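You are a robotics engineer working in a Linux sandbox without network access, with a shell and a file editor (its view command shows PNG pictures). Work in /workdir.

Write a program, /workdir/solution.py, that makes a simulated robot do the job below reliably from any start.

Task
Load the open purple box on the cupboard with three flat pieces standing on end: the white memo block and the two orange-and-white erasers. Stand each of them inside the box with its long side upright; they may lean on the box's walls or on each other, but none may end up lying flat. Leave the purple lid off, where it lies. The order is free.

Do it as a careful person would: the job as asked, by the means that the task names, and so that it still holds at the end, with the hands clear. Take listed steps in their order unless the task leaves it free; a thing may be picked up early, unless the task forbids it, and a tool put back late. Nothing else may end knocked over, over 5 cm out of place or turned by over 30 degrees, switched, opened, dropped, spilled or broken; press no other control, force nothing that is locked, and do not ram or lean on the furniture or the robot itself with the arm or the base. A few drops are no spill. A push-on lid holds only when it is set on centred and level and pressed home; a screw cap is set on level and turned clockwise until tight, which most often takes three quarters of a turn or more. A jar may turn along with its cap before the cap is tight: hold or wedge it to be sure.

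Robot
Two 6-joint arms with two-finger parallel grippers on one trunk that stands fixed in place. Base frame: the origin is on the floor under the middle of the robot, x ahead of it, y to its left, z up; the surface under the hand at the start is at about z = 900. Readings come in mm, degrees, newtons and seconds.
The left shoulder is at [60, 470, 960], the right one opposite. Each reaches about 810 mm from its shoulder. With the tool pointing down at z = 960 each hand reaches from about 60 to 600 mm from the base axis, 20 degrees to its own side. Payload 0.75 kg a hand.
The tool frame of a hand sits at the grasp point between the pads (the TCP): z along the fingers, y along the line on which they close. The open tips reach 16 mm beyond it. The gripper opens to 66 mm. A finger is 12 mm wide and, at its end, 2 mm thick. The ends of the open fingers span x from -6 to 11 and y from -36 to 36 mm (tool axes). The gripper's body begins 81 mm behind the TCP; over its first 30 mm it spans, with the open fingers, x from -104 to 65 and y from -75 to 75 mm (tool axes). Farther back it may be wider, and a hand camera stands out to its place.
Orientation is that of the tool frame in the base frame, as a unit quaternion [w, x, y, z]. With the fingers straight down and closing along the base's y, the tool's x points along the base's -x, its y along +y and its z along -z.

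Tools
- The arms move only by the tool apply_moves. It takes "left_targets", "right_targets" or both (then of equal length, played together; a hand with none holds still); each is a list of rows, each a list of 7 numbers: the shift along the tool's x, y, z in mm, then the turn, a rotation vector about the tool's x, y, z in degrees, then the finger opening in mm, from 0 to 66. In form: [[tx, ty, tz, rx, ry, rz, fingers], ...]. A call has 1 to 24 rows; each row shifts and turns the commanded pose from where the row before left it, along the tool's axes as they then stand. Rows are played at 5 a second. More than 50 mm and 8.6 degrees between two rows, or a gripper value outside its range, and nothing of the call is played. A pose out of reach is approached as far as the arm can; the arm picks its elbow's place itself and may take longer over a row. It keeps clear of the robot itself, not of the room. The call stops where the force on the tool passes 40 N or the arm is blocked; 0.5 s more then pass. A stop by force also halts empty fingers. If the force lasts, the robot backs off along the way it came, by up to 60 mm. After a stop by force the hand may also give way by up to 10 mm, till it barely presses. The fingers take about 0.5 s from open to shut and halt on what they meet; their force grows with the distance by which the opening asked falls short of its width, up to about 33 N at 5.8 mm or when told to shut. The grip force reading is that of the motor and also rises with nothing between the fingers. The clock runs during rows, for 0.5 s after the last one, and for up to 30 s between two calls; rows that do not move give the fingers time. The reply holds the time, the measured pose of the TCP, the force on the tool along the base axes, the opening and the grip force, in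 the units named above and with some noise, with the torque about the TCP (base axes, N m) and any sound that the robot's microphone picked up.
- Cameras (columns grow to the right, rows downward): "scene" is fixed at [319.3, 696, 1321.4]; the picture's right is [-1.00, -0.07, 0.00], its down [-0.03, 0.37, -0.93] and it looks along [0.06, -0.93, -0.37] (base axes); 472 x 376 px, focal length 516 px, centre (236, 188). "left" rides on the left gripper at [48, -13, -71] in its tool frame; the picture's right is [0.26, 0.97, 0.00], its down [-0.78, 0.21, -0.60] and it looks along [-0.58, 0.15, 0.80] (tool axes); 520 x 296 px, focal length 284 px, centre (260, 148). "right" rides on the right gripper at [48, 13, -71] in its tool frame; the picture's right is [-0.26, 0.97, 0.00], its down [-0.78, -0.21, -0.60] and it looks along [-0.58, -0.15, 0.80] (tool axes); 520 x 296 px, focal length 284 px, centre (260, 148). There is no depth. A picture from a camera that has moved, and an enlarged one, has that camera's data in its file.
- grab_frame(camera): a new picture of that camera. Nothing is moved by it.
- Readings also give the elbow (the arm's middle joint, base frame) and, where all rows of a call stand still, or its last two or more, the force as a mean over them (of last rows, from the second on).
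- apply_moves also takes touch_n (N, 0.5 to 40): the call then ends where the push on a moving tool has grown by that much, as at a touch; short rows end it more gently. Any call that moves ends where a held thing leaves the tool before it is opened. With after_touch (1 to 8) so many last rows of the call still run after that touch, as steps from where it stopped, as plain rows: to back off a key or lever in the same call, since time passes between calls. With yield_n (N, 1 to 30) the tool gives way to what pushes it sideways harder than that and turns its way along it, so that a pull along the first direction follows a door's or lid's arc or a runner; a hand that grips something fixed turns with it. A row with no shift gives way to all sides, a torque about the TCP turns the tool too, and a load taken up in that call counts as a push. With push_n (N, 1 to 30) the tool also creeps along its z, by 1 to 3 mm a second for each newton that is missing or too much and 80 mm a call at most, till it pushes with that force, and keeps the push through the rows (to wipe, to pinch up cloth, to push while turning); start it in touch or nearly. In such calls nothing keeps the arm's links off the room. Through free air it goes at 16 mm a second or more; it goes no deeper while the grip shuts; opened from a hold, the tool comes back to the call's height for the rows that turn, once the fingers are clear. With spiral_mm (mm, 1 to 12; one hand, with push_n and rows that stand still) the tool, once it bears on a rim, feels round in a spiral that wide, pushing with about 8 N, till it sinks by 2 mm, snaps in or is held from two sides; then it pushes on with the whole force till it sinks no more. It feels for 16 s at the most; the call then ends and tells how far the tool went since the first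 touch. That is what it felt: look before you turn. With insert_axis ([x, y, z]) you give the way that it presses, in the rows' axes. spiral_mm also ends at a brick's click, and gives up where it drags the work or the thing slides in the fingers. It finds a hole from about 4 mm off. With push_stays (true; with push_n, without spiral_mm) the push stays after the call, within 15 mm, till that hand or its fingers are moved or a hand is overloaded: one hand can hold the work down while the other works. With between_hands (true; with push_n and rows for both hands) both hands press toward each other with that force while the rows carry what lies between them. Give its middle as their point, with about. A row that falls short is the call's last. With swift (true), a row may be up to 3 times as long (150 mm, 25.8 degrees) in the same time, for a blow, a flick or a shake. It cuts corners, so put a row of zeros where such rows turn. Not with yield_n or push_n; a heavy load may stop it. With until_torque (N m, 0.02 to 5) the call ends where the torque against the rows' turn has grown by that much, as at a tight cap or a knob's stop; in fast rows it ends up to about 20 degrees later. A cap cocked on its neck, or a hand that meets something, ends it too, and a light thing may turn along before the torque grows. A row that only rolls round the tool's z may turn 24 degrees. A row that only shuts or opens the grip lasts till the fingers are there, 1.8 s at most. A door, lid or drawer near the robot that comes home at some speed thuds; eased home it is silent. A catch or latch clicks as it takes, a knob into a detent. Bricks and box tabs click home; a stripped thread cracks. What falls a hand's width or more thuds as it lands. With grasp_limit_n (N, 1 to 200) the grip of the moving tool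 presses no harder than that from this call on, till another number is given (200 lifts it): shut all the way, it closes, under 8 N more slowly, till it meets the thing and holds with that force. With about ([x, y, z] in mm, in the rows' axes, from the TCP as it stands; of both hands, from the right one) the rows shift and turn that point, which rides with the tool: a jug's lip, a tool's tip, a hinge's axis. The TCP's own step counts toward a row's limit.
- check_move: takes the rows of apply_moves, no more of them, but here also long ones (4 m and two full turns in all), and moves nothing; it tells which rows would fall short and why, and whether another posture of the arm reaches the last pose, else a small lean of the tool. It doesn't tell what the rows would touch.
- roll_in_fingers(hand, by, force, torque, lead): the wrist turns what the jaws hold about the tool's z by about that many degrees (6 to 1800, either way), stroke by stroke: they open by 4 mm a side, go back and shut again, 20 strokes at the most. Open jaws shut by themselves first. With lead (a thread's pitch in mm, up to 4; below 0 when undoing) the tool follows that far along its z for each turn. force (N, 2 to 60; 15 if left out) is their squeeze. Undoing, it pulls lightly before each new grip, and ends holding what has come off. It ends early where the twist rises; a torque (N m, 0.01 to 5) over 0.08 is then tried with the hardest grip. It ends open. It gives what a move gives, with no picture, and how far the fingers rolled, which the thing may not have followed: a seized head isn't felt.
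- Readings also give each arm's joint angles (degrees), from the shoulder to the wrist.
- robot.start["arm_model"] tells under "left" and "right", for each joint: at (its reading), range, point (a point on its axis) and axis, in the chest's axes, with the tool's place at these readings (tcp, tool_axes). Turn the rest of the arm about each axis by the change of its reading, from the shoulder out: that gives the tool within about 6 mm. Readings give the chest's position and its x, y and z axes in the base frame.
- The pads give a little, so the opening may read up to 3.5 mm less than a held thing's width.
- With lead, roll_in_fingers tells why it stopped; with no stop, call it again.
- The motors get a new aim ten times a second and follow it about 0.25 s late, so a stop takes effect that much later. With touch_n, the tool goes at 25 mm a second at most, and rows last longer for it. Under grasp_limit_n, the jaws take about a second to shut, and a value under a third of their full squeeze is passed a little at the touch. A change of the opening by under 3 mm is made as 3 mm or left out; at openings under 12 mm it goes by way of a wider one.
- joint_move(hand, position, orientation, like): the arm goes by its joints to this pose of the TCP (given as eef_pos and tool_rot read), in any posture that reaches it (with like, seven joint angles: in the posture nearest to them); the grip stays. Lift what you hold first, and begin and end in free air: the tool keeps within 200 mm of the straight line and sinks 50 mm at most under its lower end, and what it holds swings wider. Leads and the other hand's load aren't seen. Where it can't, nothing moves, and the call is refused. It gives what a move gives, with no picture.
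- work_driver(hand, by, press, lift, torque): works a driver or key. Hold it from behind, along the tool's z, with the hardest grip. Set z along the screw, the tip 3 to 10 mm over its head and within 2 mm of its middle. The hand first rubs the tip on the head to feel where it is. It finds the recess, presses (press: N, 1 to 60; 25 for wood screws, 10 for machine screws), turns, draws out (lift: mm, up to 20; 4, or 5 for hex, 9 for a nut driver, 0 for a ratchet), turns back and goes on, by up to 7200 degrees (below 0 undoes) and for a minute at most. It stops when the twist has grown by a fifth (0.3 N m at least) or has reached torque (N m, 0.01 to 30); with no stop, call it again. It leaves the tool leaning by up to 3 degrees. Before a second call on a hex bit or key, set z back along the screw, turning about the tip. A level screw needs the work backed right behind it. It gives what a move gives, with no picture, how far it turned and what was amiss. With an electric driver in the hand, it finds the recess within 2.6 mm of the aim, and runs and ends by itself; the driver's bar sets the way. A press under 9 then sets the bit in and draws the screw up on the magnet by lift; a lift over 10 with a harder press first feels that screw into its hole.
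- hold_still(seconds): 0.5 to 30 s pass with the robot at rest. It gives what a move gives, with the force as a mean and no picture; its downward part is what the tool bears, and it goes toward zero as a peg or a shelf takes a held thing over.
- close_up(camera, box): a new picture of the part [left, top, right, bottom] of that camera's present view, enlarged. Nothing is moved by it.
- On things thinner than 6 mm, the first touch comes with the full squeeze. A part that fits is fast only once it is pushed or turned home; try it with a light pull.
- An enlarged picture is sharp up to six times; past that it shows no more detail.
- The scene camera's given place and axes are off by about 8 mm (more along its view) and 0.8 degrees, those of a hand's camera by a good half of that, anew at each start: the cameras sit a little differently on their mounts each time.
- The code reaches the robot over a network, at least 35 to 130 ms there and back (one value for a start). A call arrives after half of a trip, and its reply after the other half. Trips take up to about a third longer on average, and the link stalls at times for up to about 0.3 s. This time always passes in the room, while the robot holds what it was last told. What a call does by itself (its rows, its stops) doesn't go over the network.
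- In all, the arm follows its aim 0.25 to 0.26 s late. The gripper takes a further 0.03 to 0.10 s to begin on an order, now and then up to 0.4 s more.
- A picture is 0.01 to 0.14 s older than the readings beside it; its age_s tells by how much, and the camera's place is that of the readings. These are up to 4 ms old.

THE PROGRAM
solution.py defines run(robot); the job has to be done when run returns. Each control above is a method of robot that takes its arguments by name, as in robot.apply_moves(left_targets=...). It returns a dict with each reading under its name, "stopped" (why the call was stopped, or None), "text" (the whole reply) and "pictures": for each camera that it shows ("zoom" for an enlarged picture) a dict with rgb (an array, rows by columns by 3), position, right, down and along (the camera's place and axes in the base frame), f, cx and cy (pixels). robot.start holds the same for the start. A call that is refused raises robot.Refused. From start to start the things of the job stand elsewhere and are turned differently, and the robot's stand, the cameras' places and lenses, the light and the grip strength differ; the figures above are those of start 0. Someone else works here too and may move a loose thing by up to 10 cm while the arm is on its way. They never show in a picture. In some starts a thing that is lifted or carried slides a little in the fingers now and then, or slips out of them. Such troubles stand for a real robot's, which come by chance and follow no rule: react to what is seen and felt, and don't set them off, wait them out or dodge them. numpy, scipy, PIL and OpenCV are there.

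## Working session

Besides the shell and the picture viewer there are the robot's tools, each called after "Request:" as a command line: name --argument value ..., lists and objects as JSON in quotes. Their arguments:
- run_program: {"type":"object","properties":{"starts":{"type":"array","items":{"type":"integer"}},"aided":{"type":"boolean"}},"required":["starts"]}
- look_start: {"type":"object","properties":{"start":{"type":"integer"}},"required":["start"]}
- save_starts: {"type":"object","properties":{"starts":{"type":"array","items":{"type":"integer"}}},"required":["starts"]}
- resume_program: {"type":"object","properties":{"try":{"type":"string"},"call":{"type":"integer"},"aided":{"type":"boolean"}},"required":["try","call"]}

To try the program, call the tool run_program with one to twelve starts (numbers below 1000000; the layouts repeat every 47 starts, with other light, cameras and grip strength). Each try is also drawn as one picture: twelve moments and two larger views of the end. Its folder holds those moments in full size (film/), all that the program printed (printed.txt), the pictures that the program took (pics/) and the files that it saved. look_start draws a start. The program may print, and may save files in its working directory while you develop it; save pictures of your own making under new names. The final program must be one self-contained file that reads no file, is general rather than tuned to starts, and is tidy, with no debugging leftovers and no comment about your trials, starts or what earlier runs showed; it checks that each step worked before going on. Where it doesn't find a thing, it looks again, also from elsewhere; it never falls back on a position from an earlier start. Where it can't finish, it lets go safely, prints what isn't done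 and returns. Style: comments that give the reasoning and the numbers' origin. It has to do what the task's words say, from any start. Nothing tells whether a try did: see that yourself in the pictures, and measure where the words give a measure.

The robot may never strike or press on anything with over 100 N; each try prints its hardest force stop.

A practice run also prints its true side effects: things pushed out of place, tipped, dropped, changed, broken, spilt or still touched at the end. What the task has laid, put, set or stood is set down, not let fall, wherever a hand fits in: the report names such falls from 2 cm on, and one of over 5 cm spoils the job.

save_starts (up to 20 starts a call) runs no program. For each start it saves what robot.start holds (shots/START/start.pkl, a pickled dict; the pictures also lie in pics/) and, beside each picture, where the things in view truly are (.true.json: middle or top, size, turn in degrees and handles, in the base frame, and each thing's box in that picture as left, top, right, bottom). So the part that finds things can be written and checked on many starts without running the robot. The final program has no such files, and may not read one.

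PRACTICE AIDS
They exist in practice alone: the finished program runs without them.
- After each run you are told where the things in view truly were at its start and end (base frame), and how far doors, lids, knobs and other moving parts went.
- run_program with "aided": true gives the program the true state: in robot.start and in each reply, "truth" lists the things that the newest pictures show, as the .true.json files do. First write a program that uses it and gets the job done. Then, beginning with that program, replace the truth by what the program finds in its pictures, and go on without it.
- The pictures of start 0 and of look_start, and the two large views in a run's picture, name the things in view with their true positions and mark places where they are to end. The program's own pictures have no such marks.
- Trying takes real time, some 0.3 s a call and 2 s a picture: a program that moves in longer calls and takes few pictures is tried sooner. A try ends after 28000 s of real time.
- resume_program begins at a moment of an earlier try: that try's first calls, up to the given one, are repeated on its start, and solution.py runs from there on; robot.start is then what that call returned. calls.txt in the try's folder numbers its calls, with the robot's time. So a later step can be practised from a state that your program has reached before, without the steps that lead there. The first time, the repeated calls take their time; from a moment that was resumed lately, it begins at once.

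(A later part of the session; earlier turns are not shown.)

```bash
cd /workdir; cat src/h_job.py
```

```text
# ----------------------------------------------------------------------------------- handling

GRIP = 28       # N; firm, since the pieces are pinched far from their middle
DETOUR = 3      # the cost of handling a piece twice: as much as an elbow that is 24 degrees too straight
PINCH = np.array([4, 0, 12])      # the middle of the pinched patch, in the tool frame


class Job(Scout):

    def look_again(self, arm, piece):
        """From close by; a piece that is gone from there is forgotten, so that it is searched for."""
        before = piece.pose
        if not self.look(arm, piece, shown=.3):
            self.pieces.remove(piece)
            raise Trouble(f"the {piece.kind.name} is no longer where it was")
        if np.linalg.norm((piece.pose - before)[:2, 3]) > 15:
            raise Trouble(f"the {piece.kind.name} is not quite where it was")

    def is_held(self):
        return abs(self.load.arm.width - self.load.piece.kind.size[1]) < 4

    def check_hold(self):
        """Feels that the piece is still there, and measures how it sits in the fingers.
        Returns whether the picture showed that clearly."""
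        arm, piece, hold, _ = self.load
        kind = piece.kind
        if not self.is_held():
            raise Trouble(f"the {kind.name} is not in the fingers")
        # Between the pads it can slide along x and z, and turn about y.
        axes = both_blocks(arm.mount[:3, :3].T)
        spread = axes @ np.diag([4, 1, 4, 1, 6, 1]) ** 2 @ axes.T
        whole = self.view(arm, piece)
        close = self.enlarged(arm, piece, whole, inverse(arm.mount) @ hold)
        best, before = .68, inverse(arm.mount) @ hold
        for angle, slack in [(0, 1), (0, 4), (0, 10), (12, 6), (-12, 6), (25, 6), (-25, 6)]:
            guess = inverse(arm.mount) @ pose(rot_y(angle), PINCH - rot_y(angle) @ PINCH) @ hold
            rough = fit_thing(whole, kind, guess, spread, slack)
            fit = rough and fit_thing(close, kind, rough.seen, spread, min(slack, 2))
            if convincing(fit, best, .4):
                # A large slide is the less likely reading of a picture, so it has to fit all the better.
                worth = fit.match - np.abs(difference(fit.seen, before)).max() / 100
                if worth > best:
                    best, self.load = worth, self.load._replace(hold=arm.mount @ fit.seen)
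            if best > .88:
                break
        return self.load.hold is not hold

    def hoist(self, plan):
        """Tool poses that take the held piece from just over its place up to carrying height.
        It is kept low until it is away from the cupboard's edges, in case it slips."""
        arm, piece, hold, _ = self.load
        start = arm.within_reach(shifted(plan.over, (0, 0, 20)), 12)

        def room(way):
            return clearance(way, piece.kind.size[1], self.things(), (piece.kind, hold))

        for shift in [] if start is None else self.chart.refuges((start @ hold)[:3, 3]):
            low, high = shifted(start, shift), shifted(start, shift + (0, 0, 80))
            near, far = way_through(plan.over, start, low), way_through(shifted(start, shift / 2), low, high)
            if (all(arm.solve(tool, 10) is not None for tool in near + far)
                    and arm.solve(high, 25) is not None and room(near) > 3 and room(far) > 15):
                return [start, low, high]
        return [plan.lifted]

    def pick(self, piece, plan):
        """Takes the piece up, aiming afresh from each picture on the way to it."""
        arm, kind = plan.arm, piece.kind

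        def aimed_afresh():
            fresh = plan_pick(arm, kind, piece.pose, plan.end, plan.tilt, self.things(piece), margin=0)
            if fresh is None:
                raise Trouble(f"the {kind.name} can't be taken as planned")
            return fresh

        arm.failed.append(plan.grasp)
        self.bring(arm, plan.look)
        arm.grip(open_for(kind))
        self.look_again(arm, piece)
        plan = aimed_afresh()
        arm.move(plan.over, 8)
        arm.settle(plan.over, 3, 6)
        self.look_again(arm, piece)
        plan = aimed_afresh()
        arm.move(plan.grasp, 6, free=False)
        for _ in range(2):
            if not arm.settle(plan.grasp, 2, 1.5):
                raise Trouble(f"the fingers do not get round the {kind.name}")
            self.look_again(arm, piece)
            plan = aimed_afresh()
            if np.linalg.norm((arm.tool() - plan.grasp)[:3, 3]) < 3:
                break
        arm.grip(0, grasp_limit_n=GRIP)
        # The pads centre the piece and turn it square to them.
        place = carry(inverse(arm.tool()), piece.pose[:3, 3]) * (1, 0, 1)
        hold = pose(grasp_frame(kind, plan.end, plan.tilt)[:3, :3].T, place)
        self.load, piece.spot = Load(arm, piece, hold, plan), None
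        self.check_hold()
        grasp = arm.failed.pop()
        self.chart.clear_under(piece)
        arm.move(plan.over, 8)
        for tool in self.hoist(plan):
            arm.move(tool)
        if not self.check_hold():
            arm.failed.append(grasp)
            raise Trouble(f"the {kind.name} does not sit in the fingers as it was taken")

    def foot_at(self, tool):
        """The height of the held piece's lowest point with the hand at this pose."""
        return carry(tool @ self.load.hold, self.load.piece.kind.hull)[:, 2].min()

    def press(self, down, step):
        """Straight down over the pose down, by steps of so many mm, until the hand sinks no more.
        It is left pressing with about as many newtons, since the arm yields by 1 mm a newton."""
        arm = self.load.arm
        for _ in range(4):
            before = arm.tool()[2, 3]
            arm.move(shifted(down, (0, 0, before - down[2, 3] - step)), 3, free=False)
            if before - arm.tool()[2, 3] < step / 4:
                break

    def lower(self, start, down):
        """From start until the piece rests, which should be at down.  Returns False, with the hand
        back at start, if something stops it short of that."""
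        arm, way, ground = self.load.arm, difference(start, down), self.foot_at(down)
        # In stages, so that the hand presses but little on anything that is in its way.
        for height in np.linspace(way[2], 10, int(way[2] / 25) + 2)[1:]:
            halt = nudged(down, way * height / way[2])
            arm.move(halt, 6, free=False)
            if height > 10 and arm.tool()[2, 3] > halt[2, 3] + 10:
                break
        else:
            arm.settle(halt, 2, 8)
            # Dropped by even a few mm, a piece on end may bounce over, so it is let go pressed down.
            self.press(down, 6)
            if self.foot_at(arm.tool()) > ground + 3:       # the joints' friction can swallow so short a step
                self.press(down, 10)
            # The hold is known to 5 mm in height; a piece that touches earlier must have slid.
            if self.foot_at(arm.tool()) > ground + 7:
                self.check_hold()
            if self.foot_at(arm.tool()) < ground + 8:
                return True
        arm.move(start, 8)
        return False

    def let_go(self, opening):
        arm, piece, hold, _ = self.load
        piece.pose, self.load = arm.tool() @ hold, None
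        arm.grip(opening)

    def lay(self, plan):
        """Lays the held piece flat on the cupboard, going the way of a Pick backwards."""
        arm, piece = self.load[:2]
        arm.failed.append(plan.grasp)
        way = self.hoist(plan)[::-1] + [plan.over, plan.grasp]
        self.travel(arm, way[0])
        self.check_hold()
        sag = max(0, TABLE - self.foot_at(plan.grasp))
        *way, over, down = (arm.within_reach(shifted(tool, (0, 0, sag)), 4) for tool in way[1:])
        for tool in way + [over]:
            arm.move(tool)
        if not self.lower(over, down):
            raise Trouble(f"something is under the {piece.kind.name}")
        arm.failed.pop()
        self.let_go(open_for(piece.kind))
        arm.move(over, 8)
        self.rise(arm)
        self.look_after(arm, piece, plan.look)

    def way_back(self):
        """The Pick by which the held piece was taken; if that has failed, one for bare wood near there."""
        arm, piece, _, pick = self.load
        kind, taken = piece.kind, pick.grasp @ inverse(grasp_frame(piece.kind, pick.end, pick.tilt))
        if not arm.doubt(pick.grasp):
            return pick
        for skew, distance, angle in itertools.product(range(0, 360, 45), range(40, 200, 40), range(0, 360, 45)):
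            place = lying(kind, *(taken[:2, 3] + rot_z(angle)[:2, 0] * distance), bearing(taken[:, 0]) + skew)
            plan = self.chart.has_room(kind, place) and plan_pick(arm, kind, place, pick.end, pick.tilt, self.things())
            if plan and not arm.doubt(plan.grasp):
                return plan
        return pick

    def look_after(self, arm, piece, tool):
        """Sees where a piece has got to; if it is not there, it is forgotten and searched for."""
        arm.grip(WIDE)
        self.travel(arm, arm.within_reach(tool))
        piece.pose = lying(piece.kind, *piece.pose[:2, 3], bearing(piece.pose[:, 0]))
        if not self.look(arm, piece):
            self.pieces.remove(piece)

    def draw(self, piece, plan):
        """Slides a piece along the cupboard with the fingertips."""
        arm, planned = plan.arm, piece.pose
        arm.failed.append(plan.start)
        self.bring(arm, plan.look)
        self.look_again(arm, piece)
        before = piece.pose
        look, over, start, finish, clear, place = (shifted(each, (before - planned)[:3, 3]) for each in plan[2:8])
        arm.grip(plan.opening)
        arm.move(over, 8)
        arm.settle(over, 2, 3)
        piece.pose, piece.spot = place, None
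        arm.move(start, 4, free=False)
        arm.move(finish, 5, free=False)
        arm.move(arm.within_reach(clear, 8), 10)
        self.look_after(arm, piece, shifted(look, (place - before)[:3, 3]))
        if np.linalg.norm((piece.pose - before)[:2, 3]) < 8:
            raise Trouble(f"the {piece.kind.name} does not slide")

    def slide_box(self, plan):
        """Slides the box along the cupboard, pinched by one wall so that it neither tips nor turns."""
        arm, before = plan.arm, self.box.pose
        arm.failed.append(plan.start)
        if not self.peer(arm, 0):
            self.find_box(arm)
        off = difference(self.box.pose, before)
        if np.linalg.norm(off[:2]) > 10 or abs(wrapped(off[5], 90)) > 5:
            raise Trouble("the box is not quite where it was")
        start = shifted(plan.start, off[:3])
        self.travel(arm, shifted(start, (0, 0, 50)))
        arm.grip(ASTRIDE)
        arm.settle(shifted(start, (0, 0, 27)), 2, 4)
        arm.move(start, 4, free=False)
        if not arm.settle(start, 2, 2):
            raise Trouble("the fingers do not get astride the box's wall")
        pinched = arm.tool()
        try:
            arm.grip(0, grasp_limit_n=GRIP / 2)
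            arm.move(shifted(pinched, plan.shift), 2, free=False)
        finally:
            shift = (arm.tool() - pinched)[:3, 3] * (1, 1, 0)
            for thing in [self.box] + self.standing():
                thing.pose, thing.spot = shifted(thing.pose, shift), None
            self.slid = self.slid + shift
            arm.grip(ASTRIDE)
        arm.move(arm.within_reach(shifted(arm.tool(), (0, 0, 50)), 8), 8)
        arm.grip(WIDE)
        if not self.peer(arm, 0):
            self.find_box(arm)
        self.make_chart()

    def make_way(self, waiting):
        """Slides the box a little if it bars every way to a piece; returns whether it did."""
        for piece in waiting:
            self.chart.clear_under(piece)
            alone = Options(self.working(), piece, self.box, [self.box] + self.standing())
            if not (alone.direct(piece.pose) or alone.relay(self.chart) or alone.draw(self.chart)):
                plan = Options(self.working(), piece, self.box, self.things(piece)).slide(self.chart, self.slid)
                if plan:
                    self.slide_box(plan)
                    return True
        return False

    def vantage(self, arm, ready):
        """A pose near ready from which the camera sees the box past the fingers and their load."""
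        picture, axes = self.view(arm), rot_z(bearing(ready[:, 2]))

        def worth(tool):
            shown = picture.shows(carry(inverse(tool @ arm.mount) @ self.box.pose, BOX.hull))
            return min(shown, .6) - np.linalg.norm((tool - ready)[:3, 3]) / 700

        shifts = itertools.product((0, -30, -60), (0, -45, 45, -90, 90), (0, 40))
        tools = (arm.within_reach(shifted(ready, axes @ shift)) for shift in shifts)
        return max((tool for tool in tools if tool is not None), key=worth)

    def sees_box(self, arm):
        """Close to it the hand may hide the box's outline; its colour still tells that it is there."""
        if self.look(arm, self.box, shown=.2):
            return True
        picture = self.view(arm, self.box)
        return not picture.lacks("purple", carry(inverse(picture.camera) @ self.box.pose, BOX.hull))

    def aim_into_box(self):
        """Brings the held piece over the box, until neither has shifted since the way in was planned."""
        arm, piece, _, pick = self.load
        kind = piece.kind

        def updated(plan, before):
            """The plan for the same place in the box as it is now seen, or None if that won't do."""
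            shift = (self.box.pose - before)[:3, 3]
            if np.linalg.norm(shift) > 10 or abs(wrapped(bearing(self.box.pose[:, 0]) - bearing(before[:, 0]), 90)) > 4:
                return None
            stand = plan.stand._replace(place=shifted(plan.stand.place, shift))
            return plan_put(arm, kind, self.load.hold, stand, self.things(), margin=0)

        for _ in range(5):
            places = stands(kind, pick.end, self.box, self.standing())
            plan, ideal = (best_put(arm, kind, hold, places, self.things())
                           for hold in (self.load.hold, inverse(grasp_frame(kind, pick.end, pick.tilt))))
            # At full reach, a piece that has sagged may only go where it is in the next one's way.
            if plan is None or (ideal and len(self.standing()) < 2 and plan.cost > ideal.cost + 1.5 * DETOUR):
                break
            self.travel(arm, self.vantage(arm, plan.ready))
            before, measured = self.box.pose, self.check_hold()
            if not self.look(arm, self.box, shown=.2):
                self.find_box(arm)
            plan = updated(plan, before)
            if plan is None:
                continue
            self.travel(arm, plan.ready)
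            arm.move(plan.entry)
            before, measured = self.box.pose, self.check_hold() or measured
            fresh = measured and self.sees_box(arm) and updated(plan, before)
            if fresh:
                return fresh
            arm.failed.append(plan.down)
            arm.move(plan.ready)
            if not measured:
                break
        raise Trouble(f"there is no way into the box with the {kind.name} as it is held")

    def put(self):
        """Stands the held piece in the box."""
        arm, piece = self.load[:2]
        for _ in range(3):
            plan = self.aim_into_box()
            arm.failed.append(plan.down)
            arm.move(plan.entry, 8)
            arm.settle(plan.entry, 3, 6)
            if self.lower(plan.entry, plan.down):
                break
            arm.move(plan.ready)
        else:
            raise Trouble(f"the {piece.kind.name} does not go down into the box")
        arm.failed.pop()
        self.let_go(release_for(piece.kind))
        piece.pose, piece.standing = self.on_foot(piece), True
        early = (0, 0, max(0, arm.tool()[2, 3] - plan.down[2, 3]))
        arm.move(arm.within_reach(shifted(plan.off, early), 4), 4)
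        arm.move(plan.entry, 10)
        arm.move(plan.ready, 20)
        arm.grip(WIDE)
        self.look(arm, self.box, shown=.25)
        if not self.seen_standing(arm, piece):
            self.inspect([piece])

    def box_floor(self):
        return self.box.pose[2, 3] - BOX.size[2] / 2 + BOX_FLOOR

    def on_foot(self, piece):
        """Where a piece that is let go nearly upright comes to stand on the box's floor."""
        up = piece.pose[:3, 0] * np.sign(piece.pose[2, 0])
        foot = piece.pose[:3, 3] - up * piece.kind.size[0] / 2
        height = self.box_floor() + piece.kind.size[0] / 2
        return pose(turn(np.cross(up, (0, 0, 1)) / DEG) @ piece.pose[:3, :3], (*foot[:2], height))

    def seen_standing(self, arm, piece):
        """Whether the picture shows the piece upright in the box, near where it was left."""
        kind, whole = piece.kind, self.view(arm, piece)
        guess = inverse(whole.camera) @ piece.pose
        if whole.shows(carry(guess, kind.hull)) < .25:
            return False
        close = self.view(arm, piece, whole, whole.project(carry(guess, cuboid(kind.size + 16))))
        for lean, slack in ((1.5, 2), (1.5, 5), (1.5, 10), (8, 7)):       # it may also have tipped against something
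            spread = level_spread(whole, 5, 2, lean, 8)
            rough = fit_thing(whole, kind, guess, spread, slack)
            fit = rough and fit_thing(close, kind, rough.seen, spread, 2)
            if convincing(fit, .6, .25):
                place = close.camera @ fit.seen
                if is_upright(place) and np.linalg.norm((place - piece.pose)[:3, 3]) < 15:
                    if fit.shown > .5:
                        piece.pose = shifted(place, (0, 0, self.box_floor() - carry(place, kind.hull)[:, 2].min()))
                    return True
        return False

    def seen_fallen(self, arm, piece):
        """Whether the picture shows the piece flat on the box's floor."""
        whole, middle = self.view(arm, piece), self.box.pose[:2, 3]
        for guess in search(whole, piece.kind, middle - 30, middle + 30):
            guess = shifted(guess, (0, 0, BOX_FLOOR))
            fit = fit_thing(whole, piece.kind, inverse(whole.camera) @ guess, level_spread(whole, 10, 1, 1, 10), 6)
            if lies_in(self.box, guess) and convincing(fit, .75, .6):
                piece.pose, piece.standing = whole.camera @ fit.seen, False
                return True
        return False

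    def peer(self, arm, aside):
        """Looks into the box from as steeply above as the arm can reach; returns whether it is seen."""
        tools = (self.aimed(arm, self.box.pose[:3, 3], aside, tilt, 180) for tilt in range(35, 75, 5))
        tool = next((tool for tool in tools if tool is not None), None)
        if tool is not None:
            self.bring(arm, tool)
        return tool is not None and self.look(arm, self.box, shown=.25)

    def inspect(self, pieces):
        """Looks into the box from several sides until each of pieces has been seen in it.
        One that isn't is looked for elsewhere; returns those that are nowhere to be seen."""
        unseen = list(pieces)
        for arm, aside in itertools.product(self.working(), (0, 40, -40, 20, -20)):
            if unseen and self.peer(arm, aside):
                unseen = [piece for piece in unseen
                          if not (self.seen_standing(arm, piece) or self.seen_fallen(arm, piece))]
        if unseen:
            self.pieces = [piece for piece in self.pieces if piece not in unseen]
            self.sweep(self.working(), LYING, [OVERLOOKS])
            # What is not found lying anywhere is most likely hidden behind another piece.
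            for piece in list(unseen):
                if self.missing(piece.kind):
                    self.pieces.append(piece)
                else:
                    unseen.remove(piece)
        return unseen

    def rise(self, arm):
        """Straight up, as far as the arm can, till the hand is clear of everything low."""
        here = arm.tool()
        high = arm.within_reach(shifted(here, (0, 0, TABLE + 160 - here[2, 3])), 12)
        if high is not None and here[2, 3] < TABLE + 150:
            arm.move(high, 15)

    def recover(self):
        """After a trouble: what is still held is laid down, and the hands go up."""
        if self.load:
            arm, piece = self.load[:2]
            arm.rest()
            if self.is_held():
                self.rise(arm)
                self.lay(self.way_back())
            else:
                self.pieces.remove(piece)
                self.load = None
                if arm.tool()[2, 3] < TABLE + 40:       # it may be pinched askew
                    arm.grip(max(open_for(piece.kind), min(WIDE, arm.width + 8)))
        for arm in self.arms:
            self.rise(arm)
            if arm.opening < WIDE:
                arm.grip(WIDE)

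    def advance(self, waiting):
        """Takes one piece a step further: into the box if an arm can do that with one grasp."""
        if not self.standing() and self.make_way(waiting):       # best while nothing in it can topple
            return
        stale = True
        # The erasers go first, to the far side, where the memo block before them fences them in.
        for name in sorted({piece.kind.name for piece in waiting}, key=[ERASER.name, MEMO.name].index):
            options = [Options(self.working(), piece, self.box, self.things(piece))
                       for piece in waiting if piece.kind.name == name]
            plans = [(each.direct(each.piece.pose), each.piece, 0) for each in options]
            if not any(plan and plan.cost < 2 * DETOUR for plan, _, _ in plans):
                if stale:
                    self.make_chart()
                    stale = False
                for each in options:
                    self.chart.clear_under(each.piece)
                    plans.append((each.relay(self.chart) or each.draw(self.chart), each.piece, DETOUR))
            plan, piece, _ = min(plans, key=lambda entry: entry[0].cost + entry[2] if entry[0] else np.inf)
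            if isinstance(plan, Pick):
                self.pick(piece, plan)
                return self.put()
            if isinstance(plan, Relay):
                self.pick(piece, plan.pick)
                return self.lay(plan.lay)
            if isinstance(plan, Draw):
                return self.draw(piece, plan)
        if not (self.standing() and self.make_way(waiting)):
            self.pieces = self.standing()       # perhaps they are not quite as they were seen
            raise Trouble(f"neither arm can get at the {waiting[0].kind.name}")

    def step(self):
        """Does the next thing that is needed.  At the end returns what there is to report."""
        if self.chart is None:
            self.get_bearings()
        complete = self.sweep(self.working(), LYING) or self.sweep(self.working(), UPENDED)
        waiting = [piece for piece in self.pieces if not piece.standing]
        for piece in waiting:
            # Only upright fingers get down between the walls, and with those the arms don't reach so far.
            if lies_in(self.box, piece.pose):
                return f"One {piece.kind.name} has fallen in the box, where the fingers can't get at it."
        if waiting:
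            return self.advance(waiting)
        if not complete:
            raise Trouble("a piece is nowhere to be seen")
        unseen = self.inspect(self.pieces)
        if len(self.standing()) < 3:
            return None
        return "All three pieces were stood in the box." + "".join(
            f" The last look did not show one {piece.kind.name}." for piece in unseen)

    def do(self):
        report, troubles, upset = None, [], False
        for _ in range(60):
            stood = len(self.standing())
            try:
                if upset:
                    self.recover()
                    upset = False
                # Give up once the same thing has gone wrong six times, or too much has.
                if report or len(troubles) > 20 or any(troubles.count(each) > 5 for each in troubles):
                    for arm in self.arms:
                        self.park(arm)
                    break
                report = self.step()
                if len(self.standing()) > stood:
                    troubles.clear()
            except (Trouble, self.robot.Refused) as trouble:
                print(f"Trouble: {trouble}.")
                troubles.append(str(trouble))
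                upset = True
        left = [MEMO.name, ERASER.name, ERASER.name]
        for piece in self.standing():
            left.remove(piece.kind.name)
        if report:
            print(report)
        if left:
            print(f"Not done: not standing in the box: {', '.join(left)}.")


def run(robot):
    Job(robot).do()
```

```bash
cd /workdir; cat src/f_plan.py
```

```text
# ----------------------------------------------------------------------------------- planning

def edge_points(corners, spacing):
    """Points along the twelve edges of a solid whose eight corners are in cuboid()'s order."""
    pairs = [(i, i | bit) for i in range(8) for bit in (1, 2, 4) if not i & bit]
    return np.vstack([np.linspace(corners[i], corners[j], int(np.linalg.norm(corners[i] - corners[j]) / spacing) + 2)
                      for i, j in pairs])


# The gripper's body, the hand camera and the bracket opposite it, as boxes in the tool frame:
# from the robot's description and the scene camera's pictures.
BODY = np.vstack([edge_points(cuboid(np.subtract(high, low)) + np.add(high, low) / 2, 15) for low, high in [
    ((-40, -75, -140), (40, 75, -81)), ((-25, -64, -81), (25, 64, -50)),
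    ((35, -32, -100), (65, 32, -60)), ((-108, -25, -120), (-40, 25, -96))]])
FLAT_THINGS = 15        # the body keeps above whatever lies flat on the cupboard


def distance_to(points, thing):
    """How far points are from a thing, below 0 inside it; the box counts with its walls only."""
    own = np.abs(carry(inverse(thing.pose), points))
    beyond = own - thing.kind.size / 2
    if thing.kind is BOX:
        corner = beyond[:, :2] + BOX_CORNER
        outside = np.linalg.norm(np.maximum(corner, 0), axis=1) + np.minimum(corner.max(1), 0) - BOX_CORNER
        beyond = np.c_[np.abs(outside + BOX_WALL / 2) - BOX_WALL / 2, beyond[:, 2]]
    return np.linalg.norm(np.maximum(beyond, 0), axis=1) + np.minimum(beyond.max(1), 0)


def lies_in(box, place):
    return np.abs(carry(inverse(box.pose), place[:3, 3])[:2]).max() < BOX.size[0] / 2


@functools.cache
def hand_points(opening):
    return np.vstack([BODY, *(edge_points(finger(side, opening)[:8], 4) for side in (-1, 1))])


def clearance(tools, opening, things, load=None):
    """The least room that the hand at these poses has, in mm; the body must leave 4 mm more.
    load is (kind, pose in the tool frame) of what it holds."""
    points = hand_points(opening)
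    if load:
        points = np.vstack([points, carry(load[1], edge_points(cuboid(load[0].size), 4))])
    allowance = np.tile(np.where(np.arange(len(points)) < len(BODY), 4, 0), len(tools))
    points = np.vstack([carry(tool, points) for tool in tools])
    room = [points[allowance > 0, 2].min() - TABLE - FLAT_THINGS]
    return min(room + [(distance_to(points, thing) - allowance).min() for thing in things])


def cheapest(plans):
    return min((plan for plan in plans if plan), key=lambda plan: plan.cost, default=None)


def way_through(*poses):
    return [poses[0]] + [way for start, end in zip(poses, poses[1:]) for way in between(start, end, 10, 10)]


def grasp_frame(kind, end, tilt):
    """The tool in the frame of a lying piece.  end (1 or -1) is the side along x that will be its
    foot; the fingers point that way and pinch the other end."""
    s, c = np.sin(tilt * DEG), np.cos(tilt * DEG)
    # The tip's edge runs from (x, z) = (-1, 16) to (8.9, 16).  Its second corner stays 1.5 mm over
    # the cupboard, and 21 mm at most under the piece's top.  Its first reaches so far along the piece,
    # and will be just below the box's rim with an eraser, and above the erasers with the memo block.
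    height, bite = max(1.5, kind.size[2] - 21), 17 if kind is MEMO else 14
    place = (end * (bite - kind.size[0] / 2 - 16 * s - c), 0, height + 16 * c + 8.9 * s - kind.size[2] / 2)
    return tool_pose(place, 0 if end > 0 else 180, tilt)


def open_for(kind):
    return min(WIDE, kind.size[1] + 16)


def release_for(kind):
    return min(WIDE, kind.size[1] + 8)


def strain(joints):
    """A cost for postures that are hard to steer: a stretched elbow or a straight wrist."""
    return max(0, 45 - joints[2]) / 8 + max(0, 14 - abs(joints[4])) / 4


# The way to a piece on the cupboard and back: tool poses from which it is seen, just over it,
# round it, and clear of everything with it.
Pick = namedtuple("Pick", "arm end tilt look over grasp lifted cost")


def plan_pick(arm, kind, place, end, tilt, things, margin=1):
    grasp = place @ grasp_frame(kind, end, tilt)
    over = shifted(grasp, (0, 0, kind.size[2] + 6) - 8 * grasp[:3, 2] * (1, 1, 0))
    joints = [arm.solve(tool, 5 + 7 * margin) for tool in (grasp, over)]
    if joints[0] is None or joints[1] is None:
        return None
    # The camera is underneath and sees the piece best from farther back along the fingers.
    look = arm.within_reach(shifted(grasp, (0, 0, 10) - 70 * grasp[:3, 2]))
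    lifted = arm.within_reach(shifted(over, (0, 0, 100)))
    if look is None or lifted is None or np.linalg.norm((look - over)[:2, 3]) > 75:
        return None
    room = min(clearance(way_through(lifted, look, over, grasp), open_for(kind), things),
               clearance(way_through(over, lifted), kind.size[1], things, (kind, inverse(grasp) @ place)))
    if room < 1.5 + 2 * margin:
        return None
    return Pick(arm, end, tilt, look, over, grasp, lifted, strain(joints[1]) + arm.doubt(grasp) + max(0, 10 - room) / 4)


Stand = namedtuple("Stand", "place heading cost")


def stands(kind, end, box, others):
    """Places in the box for a piece.  It stands by itself, but is safest as far ahead as there is
    room, with a wall or a neighbour right behind it."""
    floor = carry(box.pose, np.array([0, 0, BOX_FLOOR - BOX.size[2] / 2]))
    ahead = np.arange(-38, 55.)
    found = []
    # An eraser topples at 7.6 degrees and the memo block at 9.8; any error had best be to the wall.
    for skew, lean in itertools.product(range(0, 360, 5), (0, 2 if kind is MEMO else 3.5)):
        heading = wrapped(bearing(box.pose[:, 0]) + skew)
        if abs(heading) > 95:
            continue
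        place, axes = upright(kind, end, heading, lean), rot_z(heading)
        points = carry(place, edge_points(cuboid(kind.size), 8))
        for aside in ((-12, -6, 0, 6, 12) if kind is MEMO else (-36, -29, -22, -18, -9, 0, 9, 18, 22, 29, 36)):
            shifts = floor + axes[:, 1] * aside + axes[:, 0] * ahead[:, None]
            moved = (points + shifts[:, None]).reshape(-1, 3)
            room = np.min([distance_to(moved, thing) for thing in [box] + others], 0).reshape(len(ahead), -1).min(1)
            inside = np.abs(carry(inverse(box.pose), shifts)[:, :2]).max(1) < BOX.size[0] / 2
            free = inside & (room > 4)
            # Square to a wall is best; an eraser keeps to one side to leave room for the other.
            cost = abs(wrapped(skew, 90)) / 25 + abs(abs(aside) - (0 if kind is MEMO else 18)) / 6 + (lean == 0)
            for last in np.flatnonzero(free[:-1] & ~free[1:]):
                for at in [last] if lean else itertools.takewhile(lambda at: free[at], range(last, -1, -6)):
                    # An eraser in the near half would be in the way of the memo block.
                    hinders = 0 if kind is MEMO else max(0, 5 - ahead[at]) / 5
                    found.append(Stand(shifted(place, shifts[at]), heading, cost + hinders - ahead[at] / 15))
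    return found


# The way into the box: tool poses short of it, with the piece's foot over the rim, with the piece
# set down, and risen off it.
Put = namedtuple("Put", "arm stand ready entry down off cost")


def cramp(room):
    """A cost for passing so near to the box or what is in it."""
    return max(0, 9 - room) / 2


def plan_put(arm, kind, hold, stand, things, margin=1):
    down, bend = stand.place @ inverse(hold), 5 + 7 * margin
    joints = arm.solve(down, bend)
    if joints is None:
        return None
    forward = rot_z(stand.heading)[:, 0]
    rise = np.array([0, 0, BOX.size[2] - BOX_FLOOR + 13])
    # The fingers leave upwards: should one brush the piece, it does not pull it over.
    off = arm.within_reach(shifted(down, (0, 0, 22)), bend)
    ready = arm.within_reach(shifted(down, rise + (0, 0, 20) - 75 * forward))
    # Coming down at a slant keeps the piece off the far wall and asks less reach of the arm.
    for setback in (12, 24, 36, 48) if off is not None and ready is not None else ():
        entry = shifted(down, rise - setback * forward)
        way = way_through(ready, entry, down)
        if any(arm.solve(tool, bend) is None for tool in way):
            continue
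        room = clearance(way_through(down, off, entry), release_for(kind), things)
        if min(room, clearance(way, kind.size[1], things, (kind, hold))) < 1 + 1.5 * margin:
            return None
        return Put(arm, stand, ready, entry, down, off, stand.cost + strain(joints) + arm.doubt(down) + cramp(room))
    return None


def best_put(arm, kind, hold, options, things):
    """The cheapest way into the box; those that promise most are checked first."""
    ranked, tool = [], inverse(hold)
    for stand in options:
        joints = arm.solve(stand.place @ tool, 12)
        if joints is not None:
            ranked.append((stand.cost + strain(joints), stand))
    best = None
    for least, stand in sorted(ranked, key=lambda entry: entry[0]):
        to_beat = best.cost - .3 if best else np.inf
        if least > to_beat:
            break
        # The room at the end of the way is quick to work out, and rules out most of them.
        room = clearance([stand.place @ tool], release_for(kind), things)
        if room > 1 and least + cramp(room) < to_beat:
            best = cheapest([best, plan_put(arm, kind, hold, stand, things)])
    return best


# The fingertips at a piece that they can't grasp: hooked behind it, or else pressed on its top.
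Touch = namedtuple("Touch", "arm opening tool hooked cost")


def tips_at(place, heading, tilt):
    """The tool's pose with the lower corner of the fingertips at place."""
    return tool_pose(place, heading, tilt) @ pose(place=(-8.9, 0, -16))


def touches(arm, piece):
    """The Touches that the arm can reach."""
    size, middle = piece.kind.size, piece.pose[:3, 3]

    def touching(heading, tilt, ahead, height):
        """With the tips so far ahead of the piece's middle and above the cupboard."""
        return tips_at(middle + rot_z(heading) @ (ahead, 0, height - size[2] / 2), heading, tilt)

    found = []
    for tilt in (10, 20, 30, 35, 40, 45):
        # Hooked tips pass 4 mm over the wood.  The fingers' undersides, which taper by 11 degrees,
        # meet the piece's upper edge; the wider they are spread, the less it can turn.
        behind = 5 + (size[2] - 4) * np.tan((tilt + 11) * DEG)
        for side, spread in itertools.product(range(4), (.7, .35)):
            tool = touching(bearing(piece.pose[:, 0]) + 90 * side, tilt, size[side % 2] / 2 + behind, 4)
            found.append(Touch(arm, spread * size[1 - side % 2], tool, True, tilt / 20 - 2 * spread))
    # Pressed tips grip little better than the wood, so they slide off if they start near the edge.
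    # Leant by 45 degrees they do not grip at all, so 40 is a last resort.
    for tilt, aside, ahead in itertools.product((10, 20, 30, 35, 40), (0, -25, 25, -50, 50), (.25, 0, -.25)):
        tool = touching(bearing(middle - arm.shoulder) + aside, tilt, ahead * size[1], size[2])
        found.append(Touch(arm, size[1] / 3, tool, False, 4 - 4 * ahead + abs(aside) / 50 + (tilt > 35)))
    postures = [(touch, arm.solve(shifted(touch.tool, (0, 0, 15)), 10)) for touch in found]
    return [touch._replace(cost=touch.cost + strain(joints) + arm.doubt(touch.tool))
            for touch, joints in postures if joints is not None]


# A stroke that slides a piece along the cupboard: tool poses from which it is seen, over the
# stroke, at its start and end, and clear of everything; and where the piece is expected then.
Draw = namedtuple("Draw", "arm opening look over start finish clear place cost")


def plan_draw(touch, piece, shift, things, chart):
    arm, opening, start, hooked, cost = touch
    forward = rot_z(bearing(start[:, 2]))[:, 0]
    # Friction keeps a piece on hooked fingers that pull up to some 25 degrees askew.
    askew = abs(wrapped(bearing(-shift) - bearing(forward))) if hooked else 0
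    tips = carry(start, np.vstack([finger(side, opening)[:4] for side in (-1, 1)]))
    if askew > 25 or (hooked and not chart.is_bare(np.vstack([tips, tips + shift]))):
        return None
    over, finish = shifted(start, (0, 0, piece.kind.size[2] + 2)), shifted(start, shift)
    look = arm.within_reach(pose(start[:3, :3], piece.pose[:3, 3] - 75 * forward + (0, 0, 75)))
    clear = arm.within_reach(shifted(finish, (0, 0, 90)), 12)
    if look is None or clear is None or any(arm.solve(tool, 10) is None for tool in (over, finish)):
        return None
    room = clearance(way_through(look, over, start, finish, clear), opening, things)
    if room < 3:
        return None
    # Sent 7 mm too deep, the arm presses with as many newtons, and the piece follows half the way.
    press = (0, 0, 0 if hooked else -7)
    return Draw(arm, opening, look, over, shifted(start, press), shifted(finish, press), clear,
                shifted(piece.pose, shift if hooked else shift / 2), cost + askew / 30 + max(0, 10 - room) / 4)


# Sliding the box itself: the tool's pose with the fingers astride a wall, and the shift.
Slide = namedtuple("Slide", "arm start shift cost")
ASTRIDE = 24        # the opening for that, which leaves 10 mm on either side


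def plan_slide(arm, box, shift, things):
    plans = []
    for side, wall, tilt in itertools.product(range(4), (-1, 1), (10, 20, 30, 40)):
        heading = bearing(box.pose[:, 0]) + 90 * side
        rim = box.pose[:3, 3] + rot_z(heading) @ (0, wall * (BOX.size[1 - side % 2] - BOX_WALL) / 2, BOX.size[2] / 2)
        start = tips_at(rim - (0, 0, 15), heading, tilt)
        way = [shifted(start, (0, 0, 50)), start]
        joints = [arm.solve(shifted(tool, share * shift), 15) for tool in way for share in (0, 1)]
        room = clearance(way_through(*way), ASTRIDE, things) if all(each is not None for each in joints) else 0
        if room > 5:
            cost = max(map(strain, joints)) + abs(tilt - 20) / 20 + arm.doubt(start) + cramp(room)
            plans.append(Slide(arm, start, shift, cost))
    return cheapest(plans)


# Taking a piece up, and laying it down again where there is a direct way from.
Relay = namedtuple("Relay", "pick lay cost")


class Options:
    """Ways to bring one piece into the box, or nearer to that, as things now are."""

    def __init__(self, arms, piece, box, things):
        self.arms, self.piece, self.kind, self.box, self.things = arms, piece, piece.kind, box, things
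        standing = [thing for thing in things if thing.standing]
        places = stands(self.kind, 1, box, standing)       # the hand's way is the same for either end
        self.put = functools.cache(lambda arm, tilt: best_put(
            arm, self.kind, inverse(grasp_frame(self.kind, 1, tilt)), places, [box] + standing))

    def pick(self, place, arm, end, tilt):
        return plan_pick(arm, self.kind, place, end, tilt, self.things)

    def any_picks(self, place):
        """All grasps at place, the easiest first."""
        picks = [self.pick(place, *grasp) for grasp in itertools.product(self.arms, (1, -1), range(0, 50, 5))]
        return sorted(filter(None, picks), key=lambda pick: pick.cost + abs(pick.tilt - 20) / 20)

    def onward(self, arm, tilt):
        """The cost of standing the piece in the box with this grasp; infinite if it can't be done."""
        put = self.put(arm, tilt)
        if put is None:
            return np.inf
        # A piece that sags in the fingers is held as if it had been taken with more tilt.
        sagged = self.put(arm, tilt + 10)
        return .7 * put.cost + .3 * (sagged.cost if sagged else put.cost + 8) + abs(tilt - 33) / 10

    def direct(self, place):
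        """The best grasp at place with which the same arm can stand the piece in the box."""
        picks = [self.pick(place, *grasp) for grasp in itertools.product(self.arms, (1, -1), np.arange(20, 46, 2.5))]
        plans = [pick._replace(cost=pick.cost + self.onward(pick.arm, pick.tilt)) for pick in picks if pick]
        return cheapest(plan for plan in plans if plan.cost < np.inf)

    def relay(self, chart):
        """The best Relay, or None."""
        picks = self.any_picks(self.piece.pose)
        onward = [(self.onward(arm, tilt), (arm, end, tilt))
                  for arm, end, tilt in itertools.product(self.arms, (1, -1), (25, 30, 35, 40))]
        onward = sorted((entry for entry in onward if entry[0] < np.inf), key=lambda entry: entry[0])
        if not picks or not onward:
            return None
        spots = np.array(list(itertools.product(*(np.arange(low, high, 30) for low, high in AREA.T))))
        efforts = np.linalg.norm(spots - self.piece.pose[:2, 3], axis=1) / 200
        best, least = None, np.inf
        for index, yaw in itertools.product(np.argsort(efforts), range(0, 360, 20)):
            if efforts[index] + picks[0].cost + onward[0][0] >= least:
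                break
            place = lying(self.kind, *spots[index], yaw)
            if not chart.has_room(self.kind, place):
                continue
            lays = ((pick, self.pick(place, pick.arm, pick.end, pick.tilt)) for pick in picks[:8])
            pick, lay = next((pair for pair in lays if pair[1]), (None, None))
            for cost, grasp in onward if lay else []:
                cost += efforts[index] + pick.cost + lay.cost
                again = cost < least and self.pick(place, *grasp)
                if again and cost + again.cost < least:
                    least = cost + again.cost
                    best = Relay(pick, lay, least)
        return best

    def draw(self, chart):
        """The best way to draw the piece towards where it can be grasped, or None."""
        piece, stuck = self.piece, not self.any_picks(self.piece.pose)
        ways = sorted((touch for arm in self.arms for touch in touches(arm, piece)
                       if clearance([touch.tool], touch.opening, self.things) > 3), key=lambda touch: touch.cost)
        outline, best = carry(piece.pose, cuboid(self.kind.size + 12)), None
        edges = carry(piece.pose, edge_points(cuboid(self.kind.size), 6))
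        for angle in np.arange(0, 360, 22.5) if ways else []:
            for distance in range(40, 170, 20):
                shift = rot_z(bearing(piece.pose[:, 0]) + angle)[:, 0] * distance
                swept = (edges + np.linspace(shift / 4, shift, 8)[:, None]).reshape(-1, 3)
                if (not chart.is_bare(np.vstack([outline, outline + shift]))
                        or min(distance_to(swept, thing).min() for thing in self.things) < 5):
                    break
                onward, extra = self.direct(shifted(piece.pose, shift)), distance / 60
                if stuck and not onward:        # from there it will have to be laid elsewhere first
                    onward, extra = cheapest(self.any_picks(shifted(piece.pose, shift))), extra + 6
                for touch in ways if onward else []:
                    if best and touch.cost + onward.cost + extra > best.cost:
                        break
                    plan = plan_draw(touch, piece, shift, self.things, chart)
                    best = cheapest([best, plan and plan._replace(cost=plan.cost + onward.cost + extra)])
        return best

    def slide(self, chart, slid):
        """The best Slide after which the hand can get at the piece, or None.  With what it has been
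        slid already, the box ends 32 mm from its place, well within the 50 that the task allows."""
        chart, outline = copy.deepcopy(chart), carry(self.box.pose, cuboid(BOX.size + 10))
        chart.clear_under(self.box)
        inside = [thing for thing in self.things if thing.standing]
        loose = [thing for thing in self.things if thing not in [self.box] + inside]
        edges = np.vstack([carry(each.pose, edge_points(cuboid(each.kind.size), 6)) for each in loose + [self.piece]])

        def planned(shift):
            box, *standing = (thing.moved(shift) for thing in [self.box] + inside)
            if not chart.is_bare(np.vstack([outline, outline + shift])) or distance_to(edges, box).min() < 10:
                return None
            then = Options(self.arms, self.piece, box, [box] + standing + loose)
            plan = cheapest(plan_slide(arm, self.box, shift, self.things) for arm in self.arms)
            onward = plan and (then.direct(self.piece.pose) or then.draw(chart))
            return onward and plan._replace(cost=plan.cost + onward.cost)

        plans = [planned(32 * rot_z(angle)[:, 0] - slid) for angle in range(0, 360, 20)]
        # The box stops a few mm off its aim, so the directions to either side count too.
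        costs = np.array([plan.cost if plan else 25 for plan in plans])
        asides = (np.roll(costs, 1) + np.roll(costs, -1)) / 2
        return cheapest(plan._replace(cost=plan.cost + aside) for plan, aside in zip(plans, asides) if plan)
```

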